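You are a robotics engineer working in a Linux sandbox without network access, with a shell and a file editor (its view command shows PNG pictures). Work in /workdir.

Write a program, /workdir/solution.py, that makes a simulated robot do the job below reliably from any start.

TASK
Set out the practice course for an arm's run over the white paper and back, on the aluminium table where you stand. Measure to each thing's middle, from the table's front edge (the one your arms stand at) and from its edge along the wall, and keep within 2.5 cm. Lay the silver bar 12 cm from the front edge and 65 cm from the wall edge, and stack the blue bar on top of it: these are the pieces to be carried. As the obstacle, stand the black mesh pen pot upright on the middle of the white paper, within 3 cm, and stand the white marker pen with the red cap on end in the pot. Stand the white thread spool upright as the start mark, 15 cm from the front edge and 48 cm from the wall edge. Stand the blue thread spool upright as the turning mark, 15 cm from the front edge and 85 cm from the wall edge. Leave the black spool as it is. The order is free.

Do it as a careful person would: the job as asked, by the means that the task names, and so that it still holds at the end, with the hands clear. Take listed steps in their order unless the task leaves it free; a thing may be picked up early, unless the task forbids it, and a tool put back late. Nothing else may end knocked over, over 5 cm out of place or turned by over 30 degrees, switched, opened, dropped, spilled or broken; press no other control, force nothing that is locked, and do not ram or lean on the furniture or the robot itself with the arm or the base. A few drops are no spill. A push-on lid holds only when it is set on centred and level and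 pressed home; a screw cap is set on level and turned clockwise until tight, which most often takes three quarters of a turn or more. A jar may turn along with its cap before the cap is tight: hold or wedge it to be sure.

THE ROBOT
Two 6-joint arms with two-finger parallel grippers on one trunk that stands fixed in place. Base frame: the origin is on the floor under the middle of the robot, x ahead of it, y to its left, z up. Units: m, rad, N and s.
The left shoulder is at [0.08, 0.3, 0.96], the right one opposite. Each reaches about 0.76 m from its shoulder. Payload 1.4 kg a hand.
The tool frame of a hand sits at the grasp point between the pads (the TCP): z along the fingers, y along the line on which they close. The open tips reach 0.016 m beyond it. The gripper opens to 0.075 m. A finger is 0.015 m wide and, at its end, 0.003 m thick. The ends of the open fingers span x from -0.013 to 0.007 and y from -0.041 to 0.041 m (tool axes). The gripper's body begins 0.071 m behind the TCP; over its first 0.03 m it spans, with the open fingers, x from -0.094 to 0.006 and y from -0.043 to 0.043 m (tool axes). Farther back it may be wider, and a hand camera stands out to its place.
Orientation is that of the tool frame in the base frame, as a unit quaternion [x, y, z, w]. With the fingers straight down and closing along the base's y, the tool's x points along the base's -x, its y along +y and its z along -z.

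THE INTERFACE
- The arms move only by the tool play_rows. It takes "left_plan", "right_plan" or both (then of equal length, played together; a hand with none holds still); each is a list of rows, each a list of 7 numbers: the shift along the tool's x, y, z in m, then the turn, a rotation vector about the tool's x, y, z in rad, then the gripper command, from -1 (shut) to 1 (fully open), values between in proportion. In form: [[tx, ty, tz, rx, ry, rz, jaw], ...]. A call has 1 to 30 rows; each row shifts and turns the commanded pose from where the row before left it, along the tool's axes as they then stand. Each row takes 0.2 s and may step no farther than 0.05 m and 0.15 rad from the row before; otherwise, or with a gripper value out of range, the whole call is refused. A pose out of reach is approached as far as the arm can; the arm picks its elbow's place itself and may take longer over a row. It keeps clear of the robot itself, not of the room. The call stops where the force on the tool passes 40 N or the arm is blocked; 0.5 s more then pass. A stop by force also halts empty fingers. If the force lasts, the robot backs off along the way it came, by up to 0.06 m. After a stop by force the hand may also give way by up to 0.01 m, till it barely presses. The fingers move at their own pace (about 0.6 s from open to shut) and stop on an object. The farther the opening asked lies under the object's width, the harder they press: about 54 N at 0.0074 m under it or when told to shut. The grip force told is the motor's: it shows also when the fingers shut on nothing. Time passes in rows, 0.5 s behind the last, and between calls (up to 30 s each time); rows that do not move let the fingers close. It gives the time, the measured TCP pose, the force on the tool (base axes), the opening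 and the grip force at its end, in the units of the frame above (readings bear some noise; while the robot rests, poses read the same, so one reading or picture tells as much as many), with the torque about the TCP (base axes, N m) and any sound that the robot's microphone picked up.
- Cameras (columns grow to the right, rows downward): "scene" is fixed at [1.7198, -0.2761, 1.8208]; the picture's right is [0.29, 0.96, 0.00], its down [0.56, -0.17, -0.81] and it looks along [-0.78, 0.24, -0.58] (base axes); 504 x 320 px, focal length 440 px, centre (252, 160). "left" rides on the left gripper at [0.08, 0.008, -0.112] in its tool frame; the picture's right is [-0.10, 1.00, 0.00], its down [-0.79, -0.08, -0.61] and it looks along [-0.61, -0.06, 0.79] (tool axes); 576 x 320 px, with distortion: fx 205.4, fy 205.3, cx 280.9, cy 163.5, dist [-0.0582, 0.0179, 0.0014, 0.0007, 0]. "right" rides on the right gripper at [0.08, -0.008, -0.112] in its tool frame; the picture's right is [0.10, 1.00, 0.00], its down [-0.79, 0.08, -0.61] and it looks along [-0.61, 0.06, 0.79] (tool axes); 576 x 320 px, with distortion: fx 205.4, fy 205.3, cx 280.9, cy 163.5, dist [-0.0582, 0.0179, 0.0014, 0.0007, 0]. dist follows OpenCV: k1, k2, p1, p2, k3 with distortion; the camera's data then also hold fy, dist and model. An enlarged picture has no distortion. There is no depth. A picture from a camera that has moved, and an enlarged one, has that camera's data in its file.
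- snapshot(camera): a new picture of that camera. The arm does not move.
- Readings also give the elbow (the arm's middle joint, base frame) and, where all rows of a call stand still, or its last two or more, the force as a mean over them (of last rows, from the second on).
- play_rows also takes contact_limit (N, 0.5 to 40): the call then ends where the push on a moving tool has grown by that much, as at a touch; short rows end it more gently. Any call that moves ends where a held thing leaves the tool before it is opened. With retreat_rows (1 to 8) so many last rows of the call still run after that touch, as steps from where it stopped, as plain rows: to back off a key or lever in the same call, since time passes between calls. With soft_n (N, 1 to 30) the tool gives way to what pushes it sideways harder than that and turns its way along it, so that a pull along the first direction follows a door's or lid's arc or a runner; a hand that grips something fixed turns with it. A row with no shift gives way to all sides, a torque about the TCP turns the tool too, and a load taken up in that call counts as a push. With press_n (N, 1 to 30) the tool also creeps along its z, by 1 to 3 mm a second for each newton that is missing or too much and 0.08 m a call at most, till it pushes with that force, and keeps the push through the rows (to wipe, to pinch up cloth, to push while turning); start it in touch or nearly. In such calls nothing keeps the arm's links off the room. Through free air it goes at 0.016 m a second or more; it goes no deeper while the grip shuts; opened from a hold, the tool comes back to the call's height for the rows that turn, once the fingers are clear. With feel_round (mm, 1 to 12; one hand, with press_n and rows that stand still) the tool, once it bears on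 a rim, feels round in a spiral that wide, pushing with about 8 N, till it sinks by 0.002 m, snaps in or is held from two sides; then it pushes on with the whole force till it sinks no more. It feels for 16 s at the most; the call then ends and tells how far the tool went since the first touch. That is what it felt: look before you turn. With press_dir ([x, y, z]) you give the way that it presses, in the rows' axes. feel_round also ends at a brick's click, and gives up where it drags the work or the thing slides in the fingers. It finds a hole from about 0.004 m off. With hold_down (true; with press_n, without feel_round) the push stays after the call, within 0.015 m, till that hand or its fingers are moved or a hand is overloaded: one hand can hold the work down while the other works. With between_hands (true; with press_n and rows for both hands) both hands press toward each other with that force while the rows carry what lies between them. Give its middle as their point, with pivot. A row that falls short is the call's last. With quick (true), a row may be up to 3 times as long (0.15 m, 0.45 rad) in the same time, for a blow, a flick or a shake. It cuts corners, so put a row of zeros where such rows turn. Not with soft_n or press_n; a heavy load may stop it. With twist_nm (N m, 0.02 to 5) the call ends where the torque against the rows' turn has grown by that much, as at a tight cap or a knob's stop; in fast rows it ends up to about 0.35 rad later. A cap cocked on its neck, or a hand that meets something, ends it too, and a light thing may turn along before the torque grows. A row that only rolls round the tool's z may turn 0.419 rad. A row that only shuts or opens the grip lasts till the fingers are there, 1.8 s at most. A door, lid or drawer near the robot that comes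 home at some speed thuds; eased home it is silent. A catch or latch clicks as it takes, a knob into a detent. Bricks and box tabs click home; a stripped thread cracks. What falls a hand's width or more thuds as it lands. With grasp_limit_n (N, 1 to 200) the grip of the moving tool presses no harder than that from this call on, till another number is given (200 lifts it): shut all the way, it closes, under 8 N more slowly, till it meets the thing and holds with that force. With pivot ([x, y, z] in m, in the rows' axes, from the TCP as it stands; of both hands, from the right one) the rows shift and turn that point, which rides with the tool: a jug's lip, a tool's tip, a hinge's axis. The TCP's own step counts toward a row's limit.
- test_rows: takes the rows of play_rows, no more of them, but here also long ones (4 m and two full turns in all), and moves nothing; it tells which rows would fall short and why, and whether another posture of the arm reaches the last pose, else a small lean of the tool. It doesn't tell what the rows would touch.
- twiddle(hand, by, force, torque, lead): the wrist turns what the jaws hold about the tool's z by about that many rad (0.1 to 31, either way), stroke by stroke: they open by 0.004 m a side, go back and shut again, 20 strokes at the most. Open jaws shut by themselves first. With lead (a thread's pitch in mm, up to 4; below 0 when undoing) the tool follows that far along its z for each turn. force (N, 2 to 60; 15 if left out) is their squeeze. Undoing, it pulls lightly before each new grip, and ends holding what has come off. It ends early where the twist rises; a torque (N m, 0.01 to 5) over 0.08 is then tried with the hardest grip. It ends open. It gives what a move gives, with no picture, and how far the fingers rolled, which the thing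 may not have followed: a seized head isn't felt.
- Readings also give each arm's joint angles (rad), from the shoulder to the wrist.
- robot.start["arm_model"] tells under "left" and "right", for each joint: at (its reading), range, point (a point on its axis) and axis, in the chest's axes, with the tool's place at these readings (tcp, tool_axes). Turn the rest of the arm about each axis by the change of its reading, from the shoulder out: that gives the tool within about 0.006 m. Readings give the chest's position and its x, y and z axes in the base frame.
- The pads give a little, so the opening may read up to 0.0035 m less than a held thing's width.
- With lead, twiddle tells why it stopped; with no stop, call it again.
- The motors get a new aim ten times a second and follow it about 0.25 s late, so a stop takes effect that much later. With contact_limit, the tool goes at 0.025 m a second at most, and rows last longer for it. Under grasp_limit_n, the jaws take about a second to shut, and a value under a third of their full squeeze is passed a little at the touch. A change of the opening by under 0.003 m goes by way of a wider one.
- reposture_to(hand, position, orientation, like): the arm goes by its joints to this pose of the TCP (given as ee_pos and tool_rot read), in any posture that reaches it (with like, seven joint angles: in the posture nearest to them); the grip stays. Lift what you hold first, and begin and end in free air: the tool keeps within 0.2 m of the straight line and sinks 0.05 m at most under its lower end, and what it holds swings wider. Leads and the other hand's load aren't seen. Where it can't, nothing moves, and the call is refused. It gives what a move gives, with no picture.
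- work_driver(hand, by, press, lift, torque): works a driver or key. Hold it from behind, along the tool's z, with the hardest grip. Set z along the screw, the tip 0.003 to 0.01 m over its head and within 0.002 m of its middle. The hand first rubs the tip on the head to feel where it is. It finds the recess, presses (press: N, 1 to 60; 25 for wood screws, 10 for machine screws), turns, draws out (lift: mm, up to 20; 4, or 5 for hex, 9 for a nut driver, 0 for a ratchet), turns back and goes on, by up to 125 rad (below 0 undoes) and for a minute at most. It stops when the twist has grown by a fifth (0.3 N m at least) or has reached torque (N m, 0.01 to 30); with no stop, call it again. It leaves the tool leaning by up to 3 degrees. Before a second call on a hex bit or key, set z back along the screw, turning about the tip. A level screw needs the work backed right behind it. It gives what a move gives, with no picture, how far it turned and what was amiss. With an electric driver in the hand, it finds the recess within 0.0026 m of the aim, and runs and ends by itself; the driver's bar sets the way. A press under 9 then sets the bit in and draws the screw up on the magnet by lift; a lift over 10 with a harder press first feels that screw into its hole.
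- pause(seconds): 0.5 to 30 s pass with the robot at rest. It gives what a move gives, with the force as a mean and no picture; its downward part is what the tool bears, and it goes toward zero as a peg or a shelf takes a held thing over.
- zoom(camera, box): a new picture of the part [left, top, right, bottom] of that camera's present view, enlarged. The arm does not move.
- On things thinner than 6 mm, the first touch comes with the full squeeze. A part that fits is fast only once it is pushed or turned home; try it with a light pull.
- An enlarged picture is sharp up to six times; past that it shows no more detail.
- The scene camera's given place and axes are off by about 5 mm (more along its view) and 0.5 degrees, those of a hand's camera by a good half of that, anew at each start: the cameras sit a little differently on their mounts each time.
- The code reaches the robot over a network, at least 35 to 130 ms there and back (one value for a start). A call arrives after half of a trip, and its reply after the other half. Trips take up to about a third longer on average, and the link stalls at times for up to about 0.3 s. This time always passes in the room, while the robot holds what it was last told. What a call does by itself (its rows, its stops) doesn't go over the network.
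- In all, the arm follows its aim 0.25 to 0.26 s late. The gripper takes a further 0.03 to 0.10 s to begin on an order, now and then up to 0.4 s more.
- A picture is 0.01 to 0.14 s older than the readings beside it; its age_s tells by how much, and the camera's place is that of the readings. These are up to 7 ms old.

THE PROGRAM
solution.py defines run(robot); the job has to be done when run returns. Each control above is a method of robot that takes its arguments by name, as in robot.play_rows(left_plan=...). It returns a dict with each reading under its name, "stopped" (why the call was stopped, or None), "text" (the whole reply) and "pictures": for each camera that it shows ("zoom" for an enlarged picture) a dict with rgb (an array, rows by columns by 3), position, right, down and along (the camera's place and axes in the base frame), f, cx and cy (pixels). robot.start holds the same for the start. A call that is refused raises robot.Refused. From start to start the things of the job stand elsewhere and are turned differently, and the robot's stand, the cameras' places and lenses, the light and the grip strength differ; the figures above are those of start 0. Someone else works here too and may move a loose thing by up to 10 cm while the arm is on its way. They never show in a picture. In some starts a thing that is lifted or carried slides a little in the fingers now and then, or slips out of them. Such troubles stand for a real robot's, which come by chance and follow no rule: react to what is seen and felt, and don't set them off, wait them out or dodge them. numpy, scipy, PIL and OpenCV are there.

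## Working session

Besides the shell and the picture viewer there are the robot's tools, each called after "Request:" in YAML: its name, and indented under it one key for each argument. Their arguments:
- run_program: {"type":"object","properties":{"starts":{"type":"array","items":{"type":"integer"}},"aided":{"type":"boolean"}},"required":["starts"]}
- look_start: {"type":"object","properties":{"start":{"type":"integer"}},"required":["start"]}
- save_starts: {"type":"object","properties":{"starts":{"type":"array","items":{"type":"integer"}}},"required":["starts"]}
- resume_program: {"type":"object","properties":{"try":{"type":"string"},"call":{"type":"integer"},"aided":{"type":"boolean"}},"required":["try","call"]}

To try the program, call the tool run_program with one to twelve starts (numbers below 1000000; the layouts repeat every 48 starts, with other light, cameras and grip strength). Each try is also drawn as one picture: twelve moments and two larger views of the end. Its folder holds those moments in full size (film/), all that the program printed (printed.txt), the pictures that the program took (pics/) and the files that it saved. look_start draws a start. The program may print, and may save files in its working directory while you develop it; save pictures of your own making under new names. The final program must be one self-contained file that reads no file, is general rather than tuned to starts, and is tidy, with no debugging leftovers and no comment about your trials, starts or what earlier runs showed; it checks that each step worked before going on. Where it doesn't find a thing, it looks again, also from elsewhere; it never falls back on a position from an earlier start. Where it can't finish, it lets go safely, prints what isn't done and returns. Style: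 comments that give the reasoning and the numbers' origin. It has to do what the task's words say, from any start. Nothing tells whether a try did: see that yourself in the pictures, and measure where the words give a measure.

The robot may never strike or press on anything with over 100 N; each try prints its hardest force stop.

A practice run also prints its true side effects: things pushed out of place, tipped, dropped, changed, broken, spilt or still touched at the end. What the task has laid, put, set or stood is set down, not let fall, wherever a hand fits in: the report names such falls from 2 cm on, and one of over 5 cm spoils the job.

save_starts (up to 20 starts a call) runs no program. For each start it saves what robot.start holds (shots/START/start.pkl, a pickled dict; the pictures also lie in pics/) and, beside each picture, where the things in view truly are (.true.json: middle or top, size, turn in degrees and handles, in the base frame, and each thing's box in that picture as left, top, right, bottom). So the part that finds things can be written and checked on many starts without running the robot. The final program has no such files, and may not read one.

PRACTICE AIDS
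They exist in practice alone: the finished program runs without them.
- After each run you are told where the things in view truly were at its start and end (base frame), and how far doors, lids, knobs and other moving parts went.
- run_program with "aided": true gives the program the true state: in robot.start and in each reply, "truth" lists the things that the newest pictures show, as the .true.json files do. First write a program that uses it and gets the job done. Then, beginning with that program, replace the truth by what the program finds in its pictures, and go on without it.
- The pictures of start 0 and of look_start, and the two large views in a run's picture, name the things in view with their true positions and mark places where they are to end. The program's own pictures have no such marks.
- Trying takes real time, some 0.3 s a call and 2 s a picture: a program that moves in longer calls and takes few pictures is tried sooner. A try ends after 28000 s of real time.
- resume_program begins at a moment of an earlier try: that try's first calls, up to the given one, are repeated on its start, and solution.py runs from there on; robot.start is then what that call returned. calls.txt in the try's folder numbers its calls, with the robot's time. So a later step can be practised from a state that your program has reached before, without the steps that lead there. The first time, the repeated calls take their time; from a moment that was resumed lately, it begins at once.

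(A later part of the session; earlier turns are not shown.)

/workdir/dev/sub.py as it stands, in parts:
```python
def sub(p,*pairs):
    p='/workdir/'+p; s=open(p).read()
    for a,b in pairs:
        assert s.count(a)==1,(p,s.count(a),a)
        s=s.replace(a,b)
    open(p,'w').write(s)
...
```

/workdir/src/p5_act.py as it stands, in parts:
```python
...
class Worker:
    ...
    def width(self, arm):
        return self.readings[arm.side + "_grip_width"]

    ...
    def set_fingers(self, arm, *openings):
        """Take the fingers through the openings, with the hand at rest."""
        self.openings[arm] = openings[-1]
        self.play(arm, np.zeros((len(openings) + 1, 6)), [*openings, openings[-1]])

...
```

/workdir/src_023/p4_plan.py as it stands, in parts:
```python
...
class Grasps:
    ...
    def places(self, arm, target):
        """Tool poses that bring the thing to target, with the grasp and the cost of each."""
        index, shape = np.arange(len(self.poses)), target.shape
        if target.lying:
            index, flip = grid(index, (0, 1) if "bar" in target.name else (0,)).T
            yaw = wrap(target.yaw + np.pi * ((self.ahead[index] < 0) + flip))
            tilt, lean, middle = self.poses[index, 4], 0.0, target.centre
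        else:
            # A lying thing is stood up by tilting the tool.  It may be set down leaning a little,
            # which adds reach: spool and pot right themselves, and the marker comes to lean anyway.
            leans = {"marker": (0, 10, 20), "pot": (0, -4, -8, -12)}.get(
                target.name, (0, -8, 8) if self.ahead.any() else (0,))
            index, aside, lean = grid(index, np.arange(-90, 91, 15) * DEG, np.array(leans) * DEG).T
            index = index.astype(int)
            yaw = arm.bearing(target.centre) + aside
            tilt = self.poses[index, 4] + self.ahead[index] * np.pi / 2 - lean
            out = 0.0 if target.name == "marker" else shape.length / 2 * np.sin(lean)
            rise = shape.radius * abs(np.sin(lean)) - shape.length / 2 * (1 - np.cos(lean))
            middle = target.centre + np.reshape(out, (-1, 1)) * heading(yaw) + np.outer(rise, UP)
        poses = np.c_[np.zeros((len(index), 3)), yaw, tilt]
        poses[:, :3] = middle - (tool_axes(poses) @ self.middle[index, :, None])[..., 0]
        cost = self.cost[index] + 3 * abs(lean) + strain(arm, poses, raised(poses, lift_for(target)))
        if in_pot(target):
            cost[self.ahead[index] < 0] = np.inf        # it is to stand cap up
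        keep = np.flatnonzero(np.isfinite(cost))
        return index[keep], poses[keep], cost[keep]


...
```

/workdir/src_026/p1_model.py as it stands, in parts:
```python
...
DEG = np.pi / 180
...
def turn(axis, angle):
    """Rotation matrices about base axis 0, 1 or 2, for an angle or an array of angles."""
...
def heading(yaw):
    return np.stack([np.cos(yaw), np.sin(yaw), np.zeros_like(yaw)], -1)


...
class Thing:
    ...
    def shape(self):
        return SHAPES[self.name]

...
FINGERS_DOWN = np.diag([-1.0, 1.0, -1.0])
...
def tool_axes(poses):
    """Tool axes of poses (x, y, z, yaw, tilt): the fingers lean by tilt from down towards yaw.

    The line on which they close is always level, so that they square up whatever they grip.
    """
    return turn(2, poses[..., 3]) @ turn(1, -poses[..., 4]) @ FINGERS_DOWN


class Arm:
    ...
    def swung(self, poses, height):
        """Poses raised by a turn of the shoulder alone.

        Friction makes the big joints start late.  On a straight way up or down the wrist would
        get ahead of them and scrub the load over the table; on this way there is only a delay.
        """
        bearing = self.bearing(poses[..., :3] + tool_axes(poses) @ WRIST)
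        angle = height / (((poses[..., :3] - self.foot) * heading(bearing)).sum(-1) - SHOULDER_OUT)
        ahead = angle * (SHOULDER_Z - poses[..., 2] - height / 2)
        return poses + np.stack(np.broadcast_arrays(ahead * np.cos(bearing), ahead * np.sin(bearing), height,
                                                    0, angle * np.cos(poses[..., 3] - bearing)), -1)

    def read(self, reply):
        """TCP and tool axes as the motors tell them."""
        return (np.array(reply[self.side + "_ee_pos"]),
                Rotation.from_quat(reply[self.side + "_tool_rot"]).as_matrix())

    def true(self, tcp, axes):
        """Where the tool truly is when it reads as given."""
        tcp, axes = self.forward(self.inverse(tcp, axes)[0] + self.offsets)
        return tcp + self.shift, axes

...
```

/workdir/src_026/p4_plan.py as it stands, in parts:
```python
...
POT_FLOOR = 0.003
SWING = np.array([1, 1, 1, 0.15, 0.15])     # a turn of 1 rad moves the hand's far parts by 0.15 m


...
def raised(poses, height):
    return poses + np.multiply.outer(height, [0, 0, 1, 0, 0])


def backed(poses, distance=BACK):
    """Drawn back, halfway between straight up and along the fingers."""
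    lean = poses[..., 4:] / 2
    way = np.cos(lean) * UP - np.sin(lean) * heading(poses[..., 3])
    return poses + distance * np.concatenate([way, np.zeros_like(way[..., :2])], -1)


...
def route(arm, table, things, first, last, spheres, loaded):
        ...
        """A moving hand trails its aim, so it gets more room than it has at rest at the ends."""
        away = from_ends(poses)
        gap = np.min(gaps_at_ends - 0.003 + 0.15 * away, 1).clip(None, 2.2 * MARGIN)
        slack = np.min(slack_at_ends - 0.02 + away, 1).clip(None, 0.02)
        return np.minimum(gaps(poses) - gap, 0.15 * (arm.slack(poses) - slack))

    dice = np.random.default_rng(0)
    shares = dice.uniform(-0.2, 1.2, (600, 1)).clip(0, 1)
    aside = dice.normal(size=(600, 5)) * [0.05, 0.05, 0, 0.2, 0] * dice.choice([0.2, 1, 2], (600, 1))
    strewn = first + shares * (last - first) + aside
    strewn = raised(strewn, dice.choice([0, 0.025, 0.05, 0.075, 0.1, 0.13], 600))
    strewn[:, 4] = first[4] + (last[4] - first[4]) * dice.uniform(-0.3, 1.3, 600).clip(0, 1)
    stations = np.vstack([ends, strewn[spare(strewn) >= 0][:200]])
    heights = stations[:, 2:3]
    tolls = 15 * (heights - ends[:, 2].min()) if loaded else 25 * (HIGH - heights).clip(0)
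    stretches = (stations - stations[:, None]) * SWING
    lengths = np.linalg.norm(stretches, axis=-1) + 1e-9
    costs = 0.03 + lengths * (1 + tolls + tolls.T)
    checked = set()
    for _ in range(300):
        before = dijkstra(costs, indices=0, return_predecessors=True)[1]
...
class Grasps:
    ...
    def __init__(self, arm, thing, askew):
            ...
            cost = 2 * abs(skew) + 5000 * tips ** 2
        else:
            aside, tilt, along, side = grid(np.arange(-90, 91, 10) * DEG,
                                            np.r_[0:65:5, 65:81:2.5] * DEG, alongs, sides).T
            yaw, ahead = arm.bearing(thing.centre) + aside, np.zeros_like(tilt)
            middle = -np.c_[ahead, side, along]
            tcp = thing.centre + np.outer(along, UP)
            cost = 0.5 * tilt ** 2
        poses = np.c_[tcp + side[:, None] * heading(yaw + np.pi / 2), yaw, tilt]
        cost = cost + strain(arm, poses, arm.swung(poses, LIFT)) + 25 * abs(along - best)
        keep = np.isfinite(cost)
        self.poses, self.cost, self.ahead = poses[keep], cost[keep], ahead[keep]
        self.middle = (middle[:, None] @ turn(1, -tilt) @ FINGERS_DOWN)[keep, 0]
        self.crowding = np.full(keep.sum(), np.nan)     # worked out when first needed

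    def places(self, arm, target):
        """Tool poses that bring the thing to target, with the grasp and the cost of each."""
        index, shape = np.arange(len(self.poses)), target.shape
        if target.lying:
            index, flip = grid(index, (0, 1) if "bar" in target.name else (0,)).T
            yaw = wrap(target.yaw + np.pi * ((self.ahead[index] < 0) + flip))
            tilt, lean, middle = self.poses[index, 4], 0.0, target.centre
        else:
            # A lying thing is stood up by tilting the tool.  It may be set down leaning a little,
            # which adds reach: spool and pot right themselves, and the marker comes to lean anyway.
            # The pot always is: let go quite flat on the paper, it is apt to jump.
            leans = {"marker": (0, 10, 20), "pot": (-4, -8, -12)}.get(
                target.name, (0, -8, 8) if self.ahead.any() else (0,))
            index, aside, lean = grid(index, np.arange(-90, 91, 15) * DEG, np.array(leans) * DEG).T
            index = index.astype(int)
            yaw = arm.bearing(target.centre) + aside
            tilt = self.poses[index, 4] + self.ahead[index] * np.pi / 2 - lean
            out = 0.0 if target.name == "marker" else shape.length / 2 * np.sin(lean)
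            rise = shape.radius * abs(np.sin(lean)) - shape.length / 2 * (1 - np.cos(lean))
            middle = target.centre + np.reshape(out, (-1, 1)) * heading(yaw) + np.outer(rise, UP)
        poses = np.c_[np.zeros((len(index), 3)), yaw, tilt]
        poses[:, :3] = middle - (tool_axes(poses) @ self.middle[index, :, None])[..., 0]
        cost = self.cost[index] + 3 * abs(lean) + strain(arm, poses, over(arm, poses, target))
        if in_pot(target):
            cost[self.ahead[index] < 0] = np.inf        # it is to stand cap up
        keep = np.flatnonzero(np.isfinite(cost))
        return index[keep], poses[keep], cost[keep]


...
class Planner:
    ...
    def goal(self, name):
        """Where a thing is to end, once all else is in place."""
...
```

```bash
cd /workdir; cat src/p5_act.py
```

```text
# ---------------------------------------------------------------------------- acting

def lookout(x, y, yaw, tilt):
    """A pose for the left hand, high over the table; the right hand's is its mirror image."""
    return np.array([x, y, HIGH, yaw * DEG, tilt * DEG])


MIRROR = np.array([1, -1, 1, -1, 1])
HOME = lookout(0.168, 0.468, 57, 15)    # beside the robot, out of the scene camera's way
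CORNER_LOOKOUTS = [lookout(0.30, 0.50, 45, 15), lookout(0.32, 0.44, 55, 20)]
# Near and far and from both sides, so that the error of every joint shows.
LOOKOUTS = [lookout(0.37, 0.26, -12, 15), lookout(0.43, 0.31, -58, 25), lookout(0.52, 0.17, -18, 40),
            lookout(0.39, 0.12, 28, 25), lookout(0.39, 0.06, -33, 24)]
# For a thing that those do not show: along the front edge, towards the side, and far out.
MORE_LOOKOUTS = [lookout(0.29, 0.14, -20, 10), lookout(0.29, 0.36, 15, 10), lookout(0.46, 0.40, 25, 20),
                 lookout(0.55, 0.22, -38, 37)]

TRAVEL, CARRY, CREEP = 0.028, 0.016, 0.005      # mean step of a row
TRIES = 8       # moves for one thing's sake; with things in its way it needs up to four


class Hitch(Exception):
    """A step did not go as planned.  moved names the things whose places are in doubt."""

    def __init__(self, reason, moved=()):
        super().__init__(reason)
        self.moved = set(moved)


class Worker:
    """The robot at the table, with what it knows of both."""

    def __init__(self, robot):
        self.robot = robot
        self.readings = dict(robot.start)
        self.arms = [Arm(side, robot.start["arm_model"][side]) for side in ("left", "right")]
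        self.openings = {arm: OPENING for arm in self.arms}     # as commanded; 0 while gripping
        self.tiles = tiles(View(robot.start["pictures"]["scene"]))
        self.scene_camera = None
        self.table = None
        self.things = {}
        self.planner = None
        self.false_alarms = set()   # things that seemed to have moved, but had not

    def call(self, tool, **arguments):
        reply = getattr(self.robot, tool)(**arguments)
        self.readings.update(reply)
        return reply

    # ------------------------------------------------------------------------ moving

    def pose(self, arm):
        """Where the tool truly is, as (x, y, z, yaw, tilt)."""
        tcp, axes = arm.true(*arm.read(self.readings))
        yaw = np.arctan2(-axes[0, 1], axes[1, 1])
        return np.r_[tcp, yaw, np.arctan2(axes[:, 2] @ heading(yaw), -axes[2, 2])]

    def width(self, arm):
        return self.readings[arm.side + "_grip_width"]

    def play(self, arm, steps, openings):
        """Play rows of tool steps and openings.  Gives why they were stopped, if they were."""
        rows = np.c_[steps, 2 * np.broadcast_to(openings, len(steps)) / OPENING - 1]
        return self.call("play_rows", **{arm.side + "_plan": rows.tolist()})["stopped"]

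    def set_fingers(self, arm, *openings):
        """Take the fingers through the openings, with the hand at rest."""
        self.openings[arm] = openings[-1]
        self.play(arm, np.zeros((len(openings) + 1, 6)), [*openings, openings[-1]])

    def go(self, arm, goal, pace):
        """Go straight to a pose, easing in and out.  Gives why the move was stopped, if it was.

        The rows span the way from the measured pose, so the arm's sag is made up for.
        """
        start = self.pose(arm)
        count = int(max(np.linalg.norm((goal - start)[:3]),
                        np.linalg.norm((goal - start)[3:]) / 3.2) / pace) + 2
        if count > 30:
            return self.go(arm, (start + goal) / 2, pace) or self.go(arm, goal, pace)
        shares = np.linspace(0, 1, count + 1)[1:, None]
        poses = start + shares ** 2 * (3 - 2 * shares) * (goal - start)
        frames = [arm.read(self.readings), *zip(*arm.command(poses[:, :3], tool_axes(poses)))]
        steps = [np.r_[(after - before) @ axes, Rotation.from_matrix(axes.T @ turned).as_rotvec()]
                 for (before, axes), (after, turned) in zip(frames, frames[1:])]
        return self.play(arm, steps, self.openings[arm])

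    def reach(self, arm, goal, pace, within=0.008):
        """Go to a pose and make sure of it: friction lets the arm come to rest short of its aim."""
        for _ in range(4):
            stopped = self.go(arm, goal, pace)
            if stopped:
                raise Hitch(f"the {arm.side} arm was stopped: {stopped}")
            off = np.linalg.norm((self.pose(arm) - goal) * [1, 1, 1, 0.07, 0.04])
            if off < within:
                return
            pace = CREEP    # a quick short step would set the soft arm swinging
        if off > within + 0.008:
            raise Hitch(f"the {arm.side} arm stays {off:.3f} m off its aim")

    def travel(self, arm, goal):
        """Take the empty hand to a pose, clear of everything on the map."""
        way = [goal]
        if self.planner:
            way = route(arm, self.table, self.planner.others(), self.pose(arm), goal,
                        hand_spheres(self.openings[arm]), loaded=False)
        if way is None:
            raise Hitch(f"no clear way for the {arm.side} hand")
        for pose in way:
            self.reach(arm, pose, TRAVEL)

    def withdraw(self, arm):
        """Take the hand home.  If something bars the way, draw back a little and plan anew."""
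        for tries_left in (2, 1, 0):
            try:
                self.travel(arm, HOME * MIRROR ** (arm.sign < 0))
                break
            except Hitch:
                if not tries_left:
                    raise
                self.go(arm, backed(self.pose(arm), BACK / 2), CARRY)
        if self.openings[arm] < OPENING:
            self.set_fingers(arm, OPENING)

    # ------------------------------------------------------------------------ looking

    def scene_view(self):
        view = stitch([self.call("zoom", camera="scene", box=box)["pictures"]["zoom"]
                       for box in self.tiles])
        if self.scene_camera:
            view.place, view.axes = self.scene_camera
        for arm in self.arms:
            for piece in arm_pieces(arm, self.readings):
                view.cover(view.blind, piece, 2)
        return view

    def hand_view(self, arm):
        picture = self.call("snapshot", camera=arm.side)["pictures"][arm.side]
        return HandView(picture, arm, self.readings)

    def tour(self, arm, lookouts):
        """Hand pictures from high over the table.  One from short of its lookout serves as well."""
        views = []
        for pose in lookouts:
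            with suppress(Hitch):
                self.reach(arm, pose * MIRROR ** (arm.sign < 0), TRAVEL, within=0.015)
            views.append(self.hand_view(arm))
        self.withdraw(arm)
        return views

    def on_table(self, places):
        """Which places could hold a loose thing within reach."""
        if self.table is None:
            return (places[:, 0] > 0.28) & (places[:, 0] < 0.84) & (abs(places[:, 1] - 0.07) < 0.6)
        front, wall, _ = self.table.measure(places).T
        return ((front > 0.005) & (front < 0.56) & (wall > 0.01) & (wall < TABLE_WIDTH - 0.01)
                & (room(self.table, [], places[:, None]) > 0.02))

    def take_stock(self, views, expected, anywhere=False):
        """What the views show: first the things that are where expected, then, if so asked, the rest."""
        found = {}
        for area in (None, self.on_table)[:1 + anywhere]:
            for name in SHAPES:
                known = found if area else {**expected, **found}
                others = [thing for thing in known.values() if thing.name != name]
                thing = name not in found and locate(views, name, others, expected.get(name), area)
                if thing:
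                    found[name] = thing
                # The blue bar all but hides the silver one, but could not lie that high without it.
                if thing and on_top(thing):
                    silver = expected.get("silver bar")
                    found["silver bar"] = (silver if silver and bears(silver, thing)
                                           else resting("silver bar", thing.centre, thing.yaw, LYING))
            potted = any(map(in_pot, expected.values()))
            for view in views if "pot" in found and (potted or area) else ():
                if "marker" not in found and (marker := marker_in_pot(view, found["pot"])):
                    found["marker"] = marker
        return found

    def survey(self, in_doubt=False):
        """Renew the map.  The scene camera alone can confirm it, but has too many blind spots to
        tell where a thing has gone: for that the hand cameras look as well."""
        expected, hands = dict(self.things), []
        found = {} if in_doubt else self.take_stock([self.scene_view()], expected)
        for lookouts in (LOOKOUTS, MORE_LOOKOUTS):
            if not found.keys() >= {"paper", *ORDER}:
                hands += [view for arm in self.arms for view in self.tour(arm, lookouts)]
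                found = self.take_stock([self.scene_view(), *hands], expected, anywhere=True)
        self.things.clear()
        # Paper and black spool are not handled, so if they are not seen, they are only hidden.
        self.things.update({name: expected[name] for name in ("paper", "black spool") if name in expected})
        self.things.update(found)

    def get_bearings(self):
        """Calibrate the arms and cameras, map the things and find the table's edges."""
        left, right = self.arms
        # Both hands start close over the table: up by 0.145 m, and back by 0.04 m to stay in reach.
        rise = [[0.01, 0, -0.036, 0, 0, 0, 1]] * 4
        self.call("play_rows", left_plan=rise, right_plan=rise)
        self.withdraw(right)
        hands = self.tour(left, CORNER_LOOKOUTS[:1] + LOOKOUTS) + self.tour(right, LOOKOUTS)
        scene = self.scene_view()
        self.things, sightings = calibrate(scene, hands, self.arms, self.take_stock([scene], {}, True))
        for arm in self.arms:
            if sum(view is not scene and view.arm is arm for view, _, _ in sightings) < 8:
                raise Hitch(f"the {arm.side} hand's camera sees too little to calibrate the arm")
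        self.scene_camera = scene.place, scene.axes
        self.table = (find_table(hands[0], scene, self.things)
                      or find_table(self.tour(left, CORNER_LOOKOUTS[1:])[0], scene, self.things))
        if self.table is None:
            raise Hitch("the table's corner is not to be seen")
        self.things = self.take_stock([scene, *hands], self.things, anywhere=True)
        if len(self.things) < len(SHAPES):
            self.survey(in_doubt=True)
        if "paper" not in self.things:
            raise Hitch("the white paper is not to be seen")

    def glance(self, held=None):
        """The names of the things that the scene camera shows where mapped, and of those it misses there.

        The paper is in nobody's way, and it slides a little whenever something is lifted off it.
        """
        view, there, gone = self.scene_view(), set(), set()
        things = {**self.things, held.name: held} if held else self.things
        for name, thing in things.items():
            under = name == "silver bar" and any(map(on_top, self.things.values()))
            if thing is held or under or name == "paper" or thing.lean not in thing.shape.rests:
                continue
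            others = [other for other in things.values() if other is not thing]
            fit = refine([view], thing, others)
            if fit.visible > 0.6 and (fit.support < 0.5 or fit.thing.away(thing) > 0.012):
                gone.add(name)
            elif fit.trust > 0.8 and fit.thing.away(thing) < 0.004:
                there.add(name)
        return there, gone

    def expect_none(self, strays):
        if strays - self.false_alarms:
            raise Hitch("no longer where it was: " + ", ".join(sorted(strays)), strays)

    # ------------------------------------------------------------------------ handling

    def aim(self, move):
        """From just before the thing, see that all is as mapped.  Gives the corrected grasp."""
        thing = move.thing
        seen = locate([self.hand_view(move.arm)], thing.name, self.planner.others(thing.name), thing,
                      lambda places: apart(places, thing.centre) < 0.02)
        there, gone = self.glance()
        twist = wrap(seen.yaw - thing.yaw, thing.shape.period) * thing.lying if seen else 0.0
        if not seen or seen.lean != thing.lean or seen.away(thing) > 0.016 or abs(twist) > 10 * DEG:
            gone |= {thing.name} - there    # against the table's glare the hand camera may miss it
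            seen, twist = thing, 0.0
        self.expect_none(gone)
        # The camera looks along the table, so it judges sideways better than the map, but not ahead.
        sideways = heading(move.grasp[3] + np.pi / 2)
        shift = seen.centre - thing.centre + (turn(2, twist) - np.eye(3)) @ (move.grasp[:3] - thing.centre)
        return move.grasp + np.r_[(shift @ sideways) * sideways, twist, 0]

    def holds(self, move):
        """Whether the fingers stand as far apart as the thing is thick."""
        thick = 0.004 if move.thing.name == "pot" else 2 * move.thing.shape.radius
        return max(thick - 0.008, 0.0006) < self.width(move.arm) < thick + 0.012

    def sees_cap(self, move):
        """Whether the held marker's cap is within about 25 mm of where the grip should have it."""
        view, pose, marker = self.hand_view(move.arm), self.pose(move.arm), move.thing
        ridge = marker.centre + np.outer(np.linspace(0.028, 0.062, 12), marker.axes[:, 2]) + 0.008 * UP
        ridge = pose[:3] + (ridge - move.grasp[:3]) @ tool_axes(move.grasp) @ tool_axes(pose).T
        return np.mean(sample(view.cue("red"), view.pixels(ridge)) > 0.6 * FULL_CONTRAST["red"]) >= 0.5

    def take_hold(self, move, grasp):
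        arm = move.arm
        self.reach(arm, backed(grasp, 0.4 * BACK), CARRY, within=0.004)
        self.reach(arm, grasp, CREEP, within=0.0025)
        self.set_fingers(arm, 0.0)
        if not self.holds(move):
            raise Hitch(f"the fingers closed to {self.width(arm):.3f} m on the {move.thing.name}")
        # The marker is as thick all along.  Held too low, it would have far to fall in the pot.
        if in_pot(move.target) and not self.sees_cap(move):
            self.expect_none({"marker"})

    def check_hold(self, move):
        if not self.holds(move):
            raise Hitch(f"the {move.thing.name} slipped out")

    def carry(self, move, way, passed):
        """Lift the load to the first pose of the way and take it on to the last, noting those passed.

        Friction holds an arm that reaches out up to 25 mm too high.  This is only made up for at
        the end, or the load would hang as much too low when the arm next draws in.
        """
        arm = move.arm
        self.reach(arm, way[0], CARRY, within=0.006)
        for last, pose in zip(way, way[1:]):
            self.check_hold(move)
            passed.append(last)
            self.reach(arm, arm.swung(pose, max(self.pose(arm)[2] - last[2], 0)), CARRY, within=np.inf)
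        passed.append(way[-1])
        self.reach(arm, way[-1], CREEP, within=0.003)
        self.check_hold(move)

    def check_place(self, held):
        """Make sure that nothing has moved from near enough to have got under the held thing."""
        _, gone = self.glance(held)
        self.expect_none({name for name in gone if self.things[name].away(held) < 0.22})

    def lower(self, arm, above, place):
        """Lower the load from above till it stands.  Gives how far over its place it did so.

        The force reading is too coarse for so light a touch, but the arm is soft: the load stands
        when the arm no longer follows a step down.  At the outset the joints' friction can swallow
        up to three steps, so these do not count.  Pressing on would walk the paper along, so a halt is only
        confirmed by further steps where a mistake would let the load fall 2 cm or more.
        The way not followed is then taken back, or the hand would sink by as much when it opens.
        """
        start = height = self.pose(arm)[2]
        upward = (above - place) / (above - place)[2]
        step, owed, halted, halts = 0.01, 0.0, False, 0
        for count in range(28):
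            before = height
            # Once it may be standing, the load is no longer steered sideways.
            goal = (self.pose(arm) if halted else place + (before - place[2]) * upward) - step * upward
            stopped = self.go(arm, goal, CREEP)
            height = self.pose(arm)[2]
            halted = before - height < 0.3 * step
            under_way = count >= (2 if start - height > 0.006 else 3)
            halts = halts + 1 if halted and under_way else 0
            owed = 0.0 if stopped else owed * halted + height - goal[2]     # a stop resets the aim
            if halts > np.digitize(height - place[2], (0.02, 0.04)) or height < place[2] - 0.012:
                break
        self.go(arm, self.pose(arm) + max(owed - step / 2, 0) * upward, CREEP)
        return height - place[2]

    def deliver(self, move, grasp):
        """Carry the held thing to its place and stand it there, or else back where it was."""
        arm, name, passed = move.arm, move.thing.name, []
        try:
            self.carry(move, [arm.swung(grasp, LIFT), *move.way], passed)
            self.check_place(replace(move.target, centre=move.target.centre + (move.above - move.place)[:3]))
            # A thing that has slid in the fingers stands early, but not by as much as 45 mm.
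            if not -0.012 < self.lower(arm, move.above, move.place) < 0.045:
                raise Hitch(f"the {name} did not come to stand where it should")
            if in_pot(move.target):     # beside the pot it would feel the same
                self.check_place(move.target)
            self.things[name] = move.outcome
        except Hitch:
            if self.holds(move):
                self.put_back(move, passed[::-1], grasp)
            raise

    def put_back(self, move, way, grasp):
        """Go back by the way, or as far as may be, and stand the thing on the table there."""
        arm = move.arm
        with suppress(Hitch):
            self.carry(move, [arm.swung(self.pose(arm), LIFT / 2), *way], [])
        if self.holds(move):
            place = arm.swung(self.pose(arm), grasp[2] - self.pose(arm)[2])
            self.lower(arm, arm.swung(place, LIFT), place)

    def let_go(self, arm, opening):
        """Open, rise and only then draw back: friction delays the rising, and a finger might hook.

        A thing that stands a little aslant drops flat when it is let go, and on the paper it may
        bounce.  So the fingers first give way in their smallest steps and keep it caged.
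        """
        steps = self.width(arm) + 0.0035 * np.array([1, 1, 1, 1, 2, 2, 3, 3, 4, 4])
        if self.openings[arm] == 0:
            self.set_fingers(arm, *steps.clip(None, opening))
        self.set_fingers(arm, opening)
        pose = self.pose(arm)
        with suppress(Hitch):
            self.reach(arm, arm.swung(pose, LIFT), 2 * CREEP, within=0.005)
            self.reach(arm, backed(pose), CARRY)

    def carry_out(self, move):
        arm, opening = move.arm, opening_for(move.thing)
        self.openings[arm] = opening
        self.travel(arm, backed(move.grasp))
        grasp = self.aim(move)
        try:
            self.take_hold(move, grasp)
            self.deliver(move, grasp)
        finally:
            self.let_go(arm, opening)

    def work(self):
        self.get_bearings()
        self.planner = Planner(self.arms, self.table, self.things)
        tries = Counter()
        while move := self.planner.next_move([name for name in ORDER if tries[name] < TRIES]):
            tries[self.planner.made_way_for or move.thing.name] += 1
            before, doubted = dict(self.things), set()
            try:
                self.carry_out(move)
                self.false_alarms.clear()
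            except Hitch as hitch:
                print("Looking again:", hitch)
                doubted = hitch.moved
                self.planner.failed.append(move)
            self.withdraw(move.arm)
            self.survey(in_doubt=bool(doubted))
            self.false_alarms |= {name for name in doubted & set(self.things)
                                  if self.things[name].away(before[name]) < 0.008}


def run(robot):
    worker = Worker(robot)
    try:
        worker.work()
    except (Hitch, robot.Refused) as error:
        print("Stopped:", error)
    undone = [name for name in ORDER if not (worker.planner and worker.planner.done(name))]
    print("Not in place: " + ", ".join(undone) if undone else "The course is set out.")
```

```bash
cd /workdir; cat dev/exp_pot8.py; cat dev/spy.py; cat dev/sub.py; cat build.sh; cat dev/mc.py
```

```text
# ======== experiment: lean the pot sideways, so that the inner finger lets it down
_ROLL=[0.]
def _go6(self, arm, goal, pace):
    start = self.pose(arm); r0=np.arcsin(arm.true(*arm.read(self.readings))[1][2,1]); r1=_ROLL[0]
    count = int(max(np.linalg.norm((goal - start)[:3]), np.linalg.norm(np.r_[(goal - start)[3:],r1-r0]) / 3.2) / pace) + 2
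    if count > 30: return self.go(arm, (start + goal) / 2, pace) or self.go(arm, goal, pace)
    shares = np.linspace(0, 1, count + 1)[1:, None]; e=shares ** 2 * (3 - 2 * shares)
    poses = start + e * (goal - start)
    axes=turn(2,poses[:,3])@turn(0,r0+e[:,0]*(r1-r0))@turn(1,-poses[:,4])@FINGERS_DOWN
    frames = [arm.read(self.readings), *zip(*arm.command(poses[:, :3], axes))]
    steps = [np.r_[(after - before) @ axes, Rotation.from_matrix(axes.T @ turned).as_rotvec()] for (before, axes), (after, turned) in zip(frames, frames[1:])]
    return self.play(arm, steps, self.openings[arm])
Worker.go=_go6; _wrap(Worker,'go',_go)
def _st(w,arm=None):
    T={t['name']:t for t in w.robot.snapshot(camera=arm.side if arm else 'scene')['truth']}
    if arm and not {'pen pot','sheet of paper'}<=set(T): return _st(w)
    p=T.get('pen pot',{}); q=T['sheet of paper']
    return np.array(p.get('centre',[0,0,0])),p.get('tilt',90),np.array(q['centre'])
def _job(self,names):
    for _ in range(6):
        move=self.planner.next_move(names)
        if not move: break
        try: self.carry_out(move)
        except Hitch as h: print('#hitch',h)
        self.withdraw(move.arm); self.survey()
N=14
def _cycles(self,n):
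    P=self.planner; left,right=self.arms; last=None; s=_st(self); bias=(self.things['pot'].centre-s[0])*[1,1,0]; home=s[2].copy()
    if s[1]>20 or np.linalg.norm(bias)>.015: print('#skip'); return
    f=lambda v:'(%d,%d)'%tuple((1000*v@R*[1,sd,1])[:2].round())
    for k in range(n):
        pot=self.things['pot']=resting('pot',s[0]+bias,0.,STANDING); others=P.others('pot'); P.failed=[]
        move=None
        for arms in ([right],[left]):
            P.arms=arms; goal=resting('pot',s[2]+bias,0.,STANDING)
            move=P.routed(P.moves(pot,[goal]+[goal.shifted(*-d*heading(arms[0].bearing(goal.centre))[:2]) for d in(.01,.025,.04)],others),others)
            if move: break
        if not move: print('#out of reach'); break
        arm=move.arm; R=turn(2,move.place[3]); up=(0,0,.004)[k%3]; u=np.r_[0,0,up,0,0]
        sd=np.sign((pot.centre-move.grasp[:3])@heading(move.grasp[3]+np.pi/2)); roll=(6,9)[k%2]*DEG; v=u-np.r_[sd*.09*np.sin(roll)*R[:,1],0,0]
        try:
            if last and last is not arm: self.withdraw(last)
            if last is not arm: self.openings[arm]=.034; self.travel(arm,backed(move.grasp))
            last=arm; self.take_hold(move,move.grasp+u)
            self.reach(arm,arm.swung(move.grasp+u,LIFT),CARRY,within=.006); _ROLL[0]=sd*roll
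            self.reach(arm,move.above+v,CREEP,within=.003); self.check_hold(move)
            low=self.lower(arm,move.above+v,move.place+v)
        except Hitch as h:
            print('#hitch',h); _ROLL[0]=0.; self.let_go(arm,.034); self.withdraw(arm); last=None; s=_st(self)
            if s[1]>20: print('toppled otherwise'); break
            continue
        S=[_st(self,arm)]; h0=self.pose(arm); w0=self.width(arm); op=.034 if k%2==0 else .04
        steps=np.repeat(np.arange(w0+.0035,op,.0035),2); self.set_fingers(arm,*steps[:2]); S.append(_st(self,arm))
        self.set_fingers(arm,*steps[2:]); S.append(_st(self,arm)); pose=self.pose(arm)
        with suppress(Hitch):
            self.reach(arm,arm.swung(pose,LIFT),2*CREEP,within=.005); _ROLL[0]=0.; self.openings[arm]=.034
        _ROLL[0]=0.; s=S[-1]
        if s[1]>0: S.append(_st(self,arm)); s=S[-1]
        ev=np.linalg.norm((s[0]-S[0][0])[:2])>.010+.001*S[0][1] or s[1]>5
        print(f"#CYC {k} R{roll/DEG:.0f} {arm.side[0]}{np.degrees(move.grasp[4]):.0f}/{np.degrees(move.place[4]):.0f} w{1000*w0:.1f} low{1000*low:.0f} z{1000*(S[0][0][2]+.049-h0[2]):.0f} t{S[0][1]} sink{1000*(pose-h0)[2]:.0f} "+' '.join(f"{n}{f(b[0]-a[0])}t{b[1]}p{f(b[2]-a[2])}" for n,a,b in zip(('first','open','rise'),S,S[1:]))+(' KICK' if ev else ''))
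        if s[1]>20: print('toppled'); break
        if ev: self.reach(arm,backed(pose),CARRY); self.withdraw(arm); last=None
    if last: self.reach(last,backed(self.pose(last),.04),CARRY); self.withdraw(last)
def _work(self):
    self.get_bearings(); self.planner=Planner(self.arms,self.table,self.things)
    _job(self,['silver bar','pot'])
    _cycles(self,N)
Worker.work=_work; _W['m']=None
_peek=lambda *a:None


# ======== development only: logs every call
import pickle as _pk, time as _tm, traceback as _tb
np.set_printoptions(precision=3,suppress=True,linewidth=200)
_run=run; _W={}; _LOG=[]
def _wrap(cls,name,after=None,before=None):
    f=getattr(cls,name)
    def g(self,*a,**k):
        if before: before(self,*a,**k)
        t0=_tm.process_time(); o=f(self,*a,**k)
        if after: after(self,o,_tm.process_time()-t0,*a,**k)
        return o
    setattr(cls,name,g)
def _fmt(w,t): return f"{t.name[:7]}({w.table.measure(t.centre)[0]:.3f},{w.table.measure(t.centre)[1]:.3f}"+(f",{np.degrees(wrap(t.yaw)):.0f}" if t.lean else '')+(f",lean{np.degrees(t.lean):.0f}" if t.lean not in t.shape.rests[:1] else '')+(',top' if 'bar' in t.name and on_top(t) else '')+')'
_N=[0]
def _call(w,o,dt,tool,**k):
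    _N[0]+=1; _W['w']=w
    _LOG.append((_N[0],tool,k,{a:b for a,b in o.items() if a!='pictures'},{c:{a:b for a,b in p.items() if a!='rgb'} for c,p in o.get('pictures',{}).items()}))
def _go(w,o,dt,arm,goal,pace,**k):
    e=w.pose(arm)-goal; R=turn(2,goal[3])
    print(f"  #{_N[0]} {arm.side[0]} go {goal[:3]} y{np.degrees(goal[3]):.0f} t{np.degrees(goal[4]):.0f} err(ahead,side,up){(1000*e[:3]@R).round(1)} {np.degrees(e[3:]).round(1)} F{np.array(w.readings[arm.side+'_ft_force']).round(1)} w{1000*w.width(arm):.1f} g{w.readings[arm.side+'_grasp_force']:.0f}",(o or '')[:70],'CL' if k else '')
def _fing(w,o,dt,arm,*op): print(f"  #{_N[0]} {arm.side[0]} fingers {op[-1]:.3f} -> w{1000*w.width(arm):.1f} grip {w.readings[arm.side+'_grasp_force']} z{w.pose(arm)[2]:.4f} F{np.array(w.readings[arm.side+'_ft_force']).round(1)}")
def _map(w,o,dt,*a,**k): print(f"#{_N[0]} MAP {dt:.0f}s",' '.join(_fmt(w,t) for t in w.things.values()),'MISSING' if len(w.things)<8 else '')
def _mv(p,m,dt,*a):
    w=_W['w']
    if m: print(f"#{_N[0]} MOVE {dt:.0f}s {m.arm.side} {_fmt(w,m.thing)} -> {_fmt(w,m.target)} tilt {np.degrees(m.grasp[4]):.0f}/{np.degrees(m.place[4]):.0f} way {len(m.way)} h{100*(m.way[:,2].max()-m.grasp[2]):.0f}")
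def _aim(w,o,dt,m): print(f"  #{_N[0]} aim corr {(1000*(o-m.grasp)[:3]).round(1)} {np.degrees((o-m.grasp)[3]):.1f}")
_K=[0]
def _view(w,v,dt,*a):
    _K[0]+=1; n=f"v{_N[0]:03d}_{a[0].side if a else 'scene'}"
    cv2.imwrite(n+'.jpg',v.rgb[...,::-1].clip(0,255).astype(np.uint8),[1,96])
    _LOG.append((_N[0],'view',n,dict(place=v.place,axes=v.axes,given=v.given,focal=v.focal,middle=v.middle,distortion=v.distortion,blind=np.packbits(v.blind),things={k:(t.name,t.centre,t.yaw,t.lean) for k,t in w.things.items()},table=w.table and (w.table.corner,w.table.yaw),arms={r.side:(r.offsets,r.shift,r.mount) for r in w.arms}),None))
_wrap(Worker,'call',_call); _wrap(Worker,'go',_go); _wrap(Worker,'set_fingers',_fing); _wrap(Worker,'survey',_map); _wrap(Worker,'get_bearings',_map)
_wrap(Planner,'next_move',_mv); _wrap(Worker,'aim',_aim); _wrap(Worker,'scene_view',_view); _wrap(Worker,'hand_view',_view)
_TN={'silver bar':'raw aluminium bar','blue bar':'finished anodised bar','pot':'pen pot','marker':'marker pen','white spool':'part-used thread spool','blue spool':'part-used thread spool'}
def _peek(w,m,tag):
    if 'truth' not in w.readings: return
    v=w.hand_view(m.arm); tr=w.readings.get('truth'); 
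    tr=tr if isinstance(tr,list) else sum([x if isinstance(x,list) else [x] for x in tr.values()],[])
    c=[t for t in tr if isinstance(t,dict) and t.get('name')==_TN[m.thing.name]]
    p=w.pose(m.arm); A=turn(2,p[3])
    if not c: print(f"  #{_N[0]} PEEK {tag} none",str(tr)[:0]); return
    t=min(c,key=lambda t:np.linalg.norm(np.array(t['centre'])-p[:3]))
    exp=tool_axes(p)@((m.thing.centre-m.grasp[:3])@tool_axes(m.grasp))
    print(f"  #{_N[0]} PEEK {tag} off(ahead,side,up) {(1000*(np.array(t['centre'])-p[:3]-exp)@A).round(1)}",{k:v for k,v in t.items() if k not in('name','centre','box','size')})
_wrap(Worker,'take_hold',lambda w,o,dt,m,g:_peek(w,m,'gripped'))
_wrap(Worker,'lower',lambda w,o,dt,a,*p:print(f"  #{_N[0]} LOWERED {1000*o:.1f}"),before=lambda w,a,*p:_peek(w,_W['m'],'above'))
_wrap(Worker,'let_go',before=lambda w,a,op:_peek(w,_W['m'],'lowered'))
_wrap(Worker,'carry_out',before=lambda w,m:_W.update(m=m))
def run(robot):
    import builtins,functools
    f=open('dbg.txt','w'); real=builtins.print
    def pr(*a,**k):
        real(*a,file=f,flush=True)
        if not str(a[0]).lstrip().startswith('#'): real(*a)
    globals()['print']=pr
    try: _run(robot)
    except Exception: pr(_tb.format_exc())
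    finally: _pk.dump(_LOG,open('log.pkl','wb'))
def sub(p,*pairs):
    p='/workdir/'+p; s=open(p).read()
    for a,b in pairs:
        assert s.count(a)==1,(p,s.count(a),a)
        s=s.replace(a,b)
    open(p,'w').write(s)
def cut(p,a,b,new):
    p='/workdir/'+p; s=open(p).read(); i=s.index(a); j=s.index(b,i) if b else len(s); open(p,'w').write(s[:i]+new+s[j:])
#!/bin/bash
cd /workdir; cat src/p*.py > solution.py; if [ "$1" != final ]; then cat dev/spy.py >> solution.py; fi; python3 -c "import ast;ast.parse(open('solution.py').read())"; wc -l solution.py
"""planner Monte Carlo: mc.py first last [disturb]"""
import os; os.environ['OMP_NUM_THREADS']='1'
exec(open('/workdir/dev/rl.py').read())
import time
MODEL=pickle.load(open('/workdir/shots/0/start.pkl','rb'))['arm_model']
if not os.path.exists('/workdir/dev/cals.pkl'):
    pickle.dump([views(os.path.basename(r))[-1][2]['arms'] for r in sorted(glob.glob('/workdir/runs/01[23]_*'))],open('/workdir/dev/cals.pkl','wb'))
CALS=pickle.load(open('/workdir/dev/cals.pkl','rb'))
STANDS=[(.312,.744)]*6+[(.312,.694)]*2+[(.312,.644)]*2+[(.312,.794)]*2+[(.362,.744)]*4+[(.362,.794)]*2+[(.362,.694)]*2
R={'blue spool':(.12,.21,.9,1.1),'blue bar':(.23,.345,.34,.46),'marker':(.04,.19,.41,.67),'white spool':(.08,.145,.75,.875),'pot':(.245,.415,.84,.99),'silver bar':(.35,.37,.63,.66)}
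def layout(seed):
    g=np.random.default_rng(seed); st=STANDS[g.integers(len(STANDS))]
    if os.environ.get('FAR'): st=(.362,.644)
    table=Table(np.array([*st,.85]),0.)
    T={'paper':resting('paper',table.point(.358,.642),0.,0.),'black spool':resting('black spool',table.point(.289,.249),0.,0.)}
    for n,(a,b,c,d) in R.items():
        while True:
            t=resting(n,table.point(g.uniform(a,b),g.uniform(c,d)),2*DEG if n=='silver bar' else g.uniform(-np.pi,np.pi),SHAPES[n].rests[0])
            if room(table,[o for k,o in T.items() if k!='paper'],surface(t))>.02 and table.measure(surface(t))[:,0].min()>0: break
        T[n]=t
    arms=[Arm(s,MODEL[s]) for s in('left','right')]; cal=CALS[g.integers(len(CALS))]
    for a in arms: a.offsets,a.shift,a.mount=cal[a.side]
    return Planner(arms,table,T),g
def show(P,t): m=P.table.measure(t.centre); return f"({m[0]:.2f},{m[1]:.2f}"+(f",{np.degrees(wrap(t.yaw)):.0f})" if t.lying else ')')
def sim(seed,disturb=False,stop=None):
    P,g=layout(seed); T=P.things; out=[]; when=g.integers(6) if disturb else -1; tries=Counter(); worst=0
    for k in range(30):
        if k==stop: return P
        t0=time.time(); m=P.next_move([n for n in ORDER if tries[n]<TRIES]); worst=max(worst,time.time()-t0)
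        if m is None: break
        tries[P.made_way_for or m.thing.name]+=1
        if k==when:
            for _ in range(100):
                t=m.thing.shifted(*g.uniform(.05,.09)*heading(g.uniform(0,6.283))[:2])
                if room(P.table,P.others(t.name),surface(t))>.01 and P.table.measure(surface(t))[:,0].min()>0.0: break
            T[t.name]=t; out.append('!'+t.name+show(P,t)); continue
        t=m.outcome
        if t.name=='marker' and not t.lying: t=replace(t,lean=.3)
        T[t.name]=t
        out.append(f"{m.arm.side[0].upper()}:{t.name.split()[0][:2]}{t.name.split()[-1][0]}{'' if P.done(t.name) else '*'+show(P,t)} t{np.degrees(m.grasp[4]):.0f}"+(f" sk{np.degrees(wrap(m.grasp[3]-m.thing.yaw,np.pi)):.0f}" if m.thing.lying and abs(wrap(m.grasp[3]-m.thing.yaw,np.pi))>.01 else ''))
    return P,[n for n in ORDER if not P.done(n)],out,worst
if __name__=='__main__':
    dist=os.environ.get('D')
    seeds=range(int(sys.argv[1]),int(sys.argv[2])) if not os.environ.get('L') else map(int,sys.argv[1:])
    for seed in seeds:
        P,left,out,worst=sim(seed,dist)
        print(seed,'FAIL' if left else 'ok',len(out),f'{worst:.0f}s',P.table.corner[:2],' '.join(n+show(P,P.things[n]) for n in left),'::',' | '.join(out),flush=True)
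```

```bash
cd /workdir; cp -r src src_029; cat > /tmp/e1.py <<'EOF'
import sys; sys.path.insert(0,'/workdir/dev')
from sub import *
sub('src/p1_model.py',
('''    """Tool axes of poses (x, y, z, yaw, tilt): the fingers lean by tilt from down towards yaw.

    The line on which they close is always level, so that they square up whatever they grip.
    """
    return turn(2, poses[..., 3]) @ turn(1, -poses[..., 4]) @ FINGERS_DOWN
''','''    """Tool axes of poses (x, y, z, yaw, tilt, roll): the fingers lean by tilt from down towards yaw.

    Without roll they close along a level line, and so square up whatever they grip.
    """
    return turn(2, poses[..., 3]) @ turn(0, poses[..., 5]) @ turn(1, -poses[..., 4]) @ FINGERS_DOWN
'''),
('''        return poses + np.stack(np.broadcast_arrays(ahead * np.cos(bearing), ahead * np.sin(bearing), height,
                                                    0, angle * np.cos(poses[..., 3] - bearing)), -1)
''','''        change = (ahead * np.cos(bearing), ahead * np.sin(bearing), height,
                  0, angle * np.cos(poses[..., 3] - bearing), 0)
        return poses + np.stack(np.broadcast_arrays(*change), -1)
'''))
sub('src/p4_plan.py',
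('''SWING = np.array([1, 1, 1, 0.15, 0.15])     # a turn of 1 rad moves the hand's far parts by 0.15 m
''','''SWING = np.repeat([1, 0.15], 3)     # a turn of 1 rad moves the hand's far parts by 0.15 m
# A pot that drops flat onto the paper is apt to jump.  So it is set down on the edge of its bottom,
# under the pinch, and the inner finger lets it down.  The rim moves 12 mm then, the finger 15 mm.
POT_ROLL = 7 * DEG
'''),
('[0, 0, 1, 0, 0])','[0, 0, 1, 0, 0, 0])'),
('''    lean = poses[..., 4:] / 2
''','''    lean = poses[..., 4:5] / 2
'''),
('np.zeros_like(way[..., :2])','np.zeros_like(way)'),
('''    aside = dice.normal(size=(600, 5)) * [0.05, 0.05, 0, 0.2, 0] * dice.choice([0.2, 1, 2], (600, 1))
''','''    aside = dice.normal(0, [0.05, 0.05, 0, 0.2, 0, 0], (600, 6)) * dice.choice([0.2, 1, 2], (600, 1))
'''),
('''    strewn[:, 4] = first[4] + (last[4] - first[4]) * dice.uniform(-0.3, 1.3, 600).clip(0, 1)
''','''    strewn[:, 4:] = first[4:] + (last - first)[4:] * dice.uniform(-0.3, 1.3, (600, 1)).clip(0, 1)
'''),
('''heading(yaw + np.pi / 2), yaw, tilt]
''','''heading(yaw + np.pi / 2), yaw, tilt, np.zeros_like(tilt)]
'''),
('''            tilt, lean, middle = self.poses[index, 4], 0.0, target.centre
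''','''            tilt, roll, lean, middle = *self.poses[index, 4:].T, 0.0, target.centre
'''),
('''            # The pot always is: let go quite flat on the paper, it is apt to jump.
            leans = {"marker": (0, 10, 20), "pot": (-4, -8, -12)}.get(
''','''            leans = {"marker": (0, 10, 20), "pot": (0, -4, -8, -12)}.get(
'''),
('''            out = 0.0 if target.name == "marker" else shape.length / 2 * np.sin(lean)
            rise = shape.radius * abs(np.sin(lean)) - shape.length / 2 * (1 - np.cos(lean))
''','''            roll = POT_ROLL * np.sign(self.middle[index, 1]) * (target.name == "pot")
            out = 0.0 if target.name == "marker" else shape.length / 2 * np.sin(lean)
            slant = np.hypot(lean, roll)
            rise = shape.radius * np.sin(slant) - shape.length / 2 * (1 - np.cos(slant))
'''),
('np.zeros((len(index), 3)), yaw, tilt]','np.zeros((len(index), 3)), yaw, tilt, roll]'),
)
sub('src/p5_act.py',
('HIGH, yaw * DEG, tilt * DEG])','HIGH, yaw * DEG, tilt * DEG, 0.0])'),
('np.array([1, -1, 1, -1, 1])','np.array([1, -1, 1, -1, 1, -1])'),
('''        """Where the tool truly is, as (x, y, z, yaw, tilt)."""
        tcp, axes = arm.true(*arm.read(self.readings))
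        yaw = np.arctan2(-axes[0, 1], axes[1, 1])
        return np.r_[tcp, yaw, np.arctan2(axes[:, 2] @ heading(yaw), -axes[2, 2])]
''','''        """Where the tool truly is, as (x, y, z, yaw, tilt, roll)."""
        tcp, axes = arm.true(*arm.read(self.readings))
        yaw, roll, pitch = Rotation.from_matrix(axes @ FINGERS_DOWN).as_euler("ZXY")
        return np.r_[tcp, yaw, -pitch, roll]
'''),
('[1, 1, 1, 0.07, 0.04])','[1, 1, 1, 0.07, 0.04, 0.02])'),
('if off > within + 0.008:','if off > min(4 * within, within + 0.012):'),
('* sideways, twist, 0]','* sideways, twist, 0, 0]'),
('(0.02, 0.04))','(0.012, 0.04))'),
('''        up to three steps, so these do not count.  Pressing on would walk the paper along, so a halt is only
        confirmed by further steps where a mistake would let the load fall 2 cm or more.
''','''        up to three steps, so these do not count.  Pressing on would walk the paper along, so a halt
        is only confirmed by further steps where a mistake would let the load fall by over 12 mm.
'''),
('''        A thing that stands a little aslant drops flat when it is let go, and on the paper it may
        bounce.  So the fingers first give way in their smallest steps and keep it caged.
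        """
        steps = self.width(arm) + 0.0035 * np.array([1, 1, 1, 1, 2, 2, 3, 3, 4, 4])
        if self.openings[arm] == 0:
            self.set_fingers(arm, *steps.clip(None, opening))
''','''        A thing that stands aslant leans on a finger, so the fingers give way in their smallest
        steps and let it down gently.
        """
        steps = self.width(arm) + 0.0035 * np.repeat([1, *range(1, 9)], 2)
        if self.openings[arm] == 0:
            self.set_fingers(arm, *steps.clip(None, opening))
'''),
)
sub('dev/spy.py',("t{np.degrees(goal[4]):.0f} err","t{np.degrees(goal[4]):.0f} r{np.degrees(goal[5]):.0f} err"))
EOF
python3 /tmp/e1.py; cat dev/rl.py | head -40; grep -n "within" src/p5_act.py; cat dev/t44.py
```

```text
"""load logged views of a run"""
import pickle,glob,sys,numpy as np,cv2
for f in sorted(glob.glob('/workdir/src/p*.py')): exec(open(f).read())
np.set_printoptions(precision=3,suppress=True,linewidth=200)
TN={'raw aluminium bar':'silver bar','finished anodised bar':'blue bar','pen pot':'pot','marker pen':'marker','sheet of paper':'paper','thread spool':'black spool'}
def tname(t):
    if t['name']=='part-used thread spool': return 'white spool' if sorted(t['size'])[0]>0.05 else 'blue spool'
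    return TN.get(t['name'])
def views(run):
    L=pickle.load(open(f'/workdir/runs/{run}/log.pkl','rb')); out=[]; tr={}
    for x in L:
        if x[1] in('zoom','snapshot'):
            for t in x[3].get('truth',[]):
                if tname(t): tr[tname(t)]=t
                elif 'table top' in t['name']: tr['table']=t
        if x[1]=='view': out.append((x[0],x[2],x[3],dict(tr)))
    return out
def mkview(run,name,d):
    rgb=cv2.imread(f'/workdir/runs/{run}/{name}.jpg')[...,::-1]
    v=View(dict(rgb=rgb,right=d['axes'][:,0],down=d['axes'][:,1],along=d['axes'][:,2],position=d['place'],f=d['focal'][0],fy=d['focal'][1],cx=d['middle'][0],cy=d['middle'][1],dist=d['distortion']))
    v.given=d['given']; v.blind=np.unpackbits(d['blind'])[:rgb.shape[0]*rgb.shape[1]].reshape(rgb.shape[:2]).copy()
    return v
def things(d): return {k:Thing(*t) for k,t in d['things'].items()}
def draw(v,ths,table=None,scale=1,crop=None,blind=True):
    im=v.rgb[...,::-1].clip(0,255).astype(np.uint8).copy()
    if blind: im[v.blind>0]=(im[v.blind>0]*0.7+[40,0,40]).astype(np.uint8)
    im=cv2.resize(im,None,fx=scale,fy=scale,interpolation=cv2.INTER_CUBIC)
    dot=lambda p,c:[cv2.circle(im,tuple(np.round((q+.5)*scale-.5).astype(int).tolist()),0 if scale<2 else 1,c,-1) for q in p if abs(q).max()<5000]
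    for t in ths:
        for cue,c,n in t.parts():
            if v.in_front(c): dot(v.traced(c,n)[1],(0,255,0))
    if table:
        for pts in (table.point(0,np.arange(0,1.2,.02)),table.point(np.arange(0,.5,.02),0)):
            dot(v.pixels(pts[(pts-v.place)@v.axes[:,2]>.03]),(0,0,255))
    if crop is not None:
        c,r=crop; p=((v.pixels(c)+.5)*scale).astype(int); im=im[max(0,p[1]-r):p[1]+r,max(0,p[0]-r):p[0]+r]
    return im
90:    def reach(self, arm, goal, pace, within=0.008):
97:            if off < within:
100:        if off > min(4 * within, within + 0.012):
148:                self.reach(arm, pose * MIRROR ** (arm.sign < 0), TRAVEL, within=0.015)
154:        """Which places could hold a loose thing within reach."""
267:        """Whether the held marker's cap is within about 25 mm of where the grip should have it."""
275:        self.reach(arm, backed(grasp, 0.4 * BACK), CARRY, within=0.004)
276:        self.reach(arm, grasp, CREEP, within=0.0025)
295:        self.reach(arm, way[0], CARRY, within=0.006)
299:            self.reach(arm, arm.swung(pose, max(self.pose(arm)[2] - last[2], 0)), CARRY, within=np.inf)
301:        self.reach(arm, way[-1], CREEP, within=0.003)
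374:            self.reach(arm, arm.swung(pose, LIFT), 2 * CREEP, within=0.005)
"""large errors after go calls; elbow bend at each"""
import re,glob,sys,pickle,numpy as np
R=re.compile(r'\s*#(\d+) (\w) go \[\s*(\S+)\s+(\S+)\s+(\S+?)\s*\] y(\S+) t(\S+) err\(ahead,side,up\)\[\s*(\S+)\s+(\S+)\s+(\S+?)\s*\] \[\s*(\S+)\s+(\S+?)\s*\]')
n=0; bends=[]
for run in sorted(sum([glob.glob('runs/%s_*'%a) for a in sys.argv[1:]],[])):
    try: L={x[0]:x for x in pickle.load(open(run+'/log.pkl','rb')) if x[1]=='play_rows'}
    except Exception: continue
    for l in open(run+'/dbg.txt'):
        m=R.match(l)
        if not m: continue
        e=np.array([float(m[k]) for k in(8,9,10,11,12)]); x=L.get(int(m[1])); n+=1
        b=x[3][{'l':'left','r':'right'}[m[2]]+'_joint angles'][3]-.2403; bends.append(b)
        if abs(e[:2]).max()>14 or abs(e[2])>30 or abs(e[4])>4.5 or b<.1: print(run[5:],'bend %.2f'%b,l.strip()[:150])
print(n,np.percentile(bends,[0,.1,1,5]))
```

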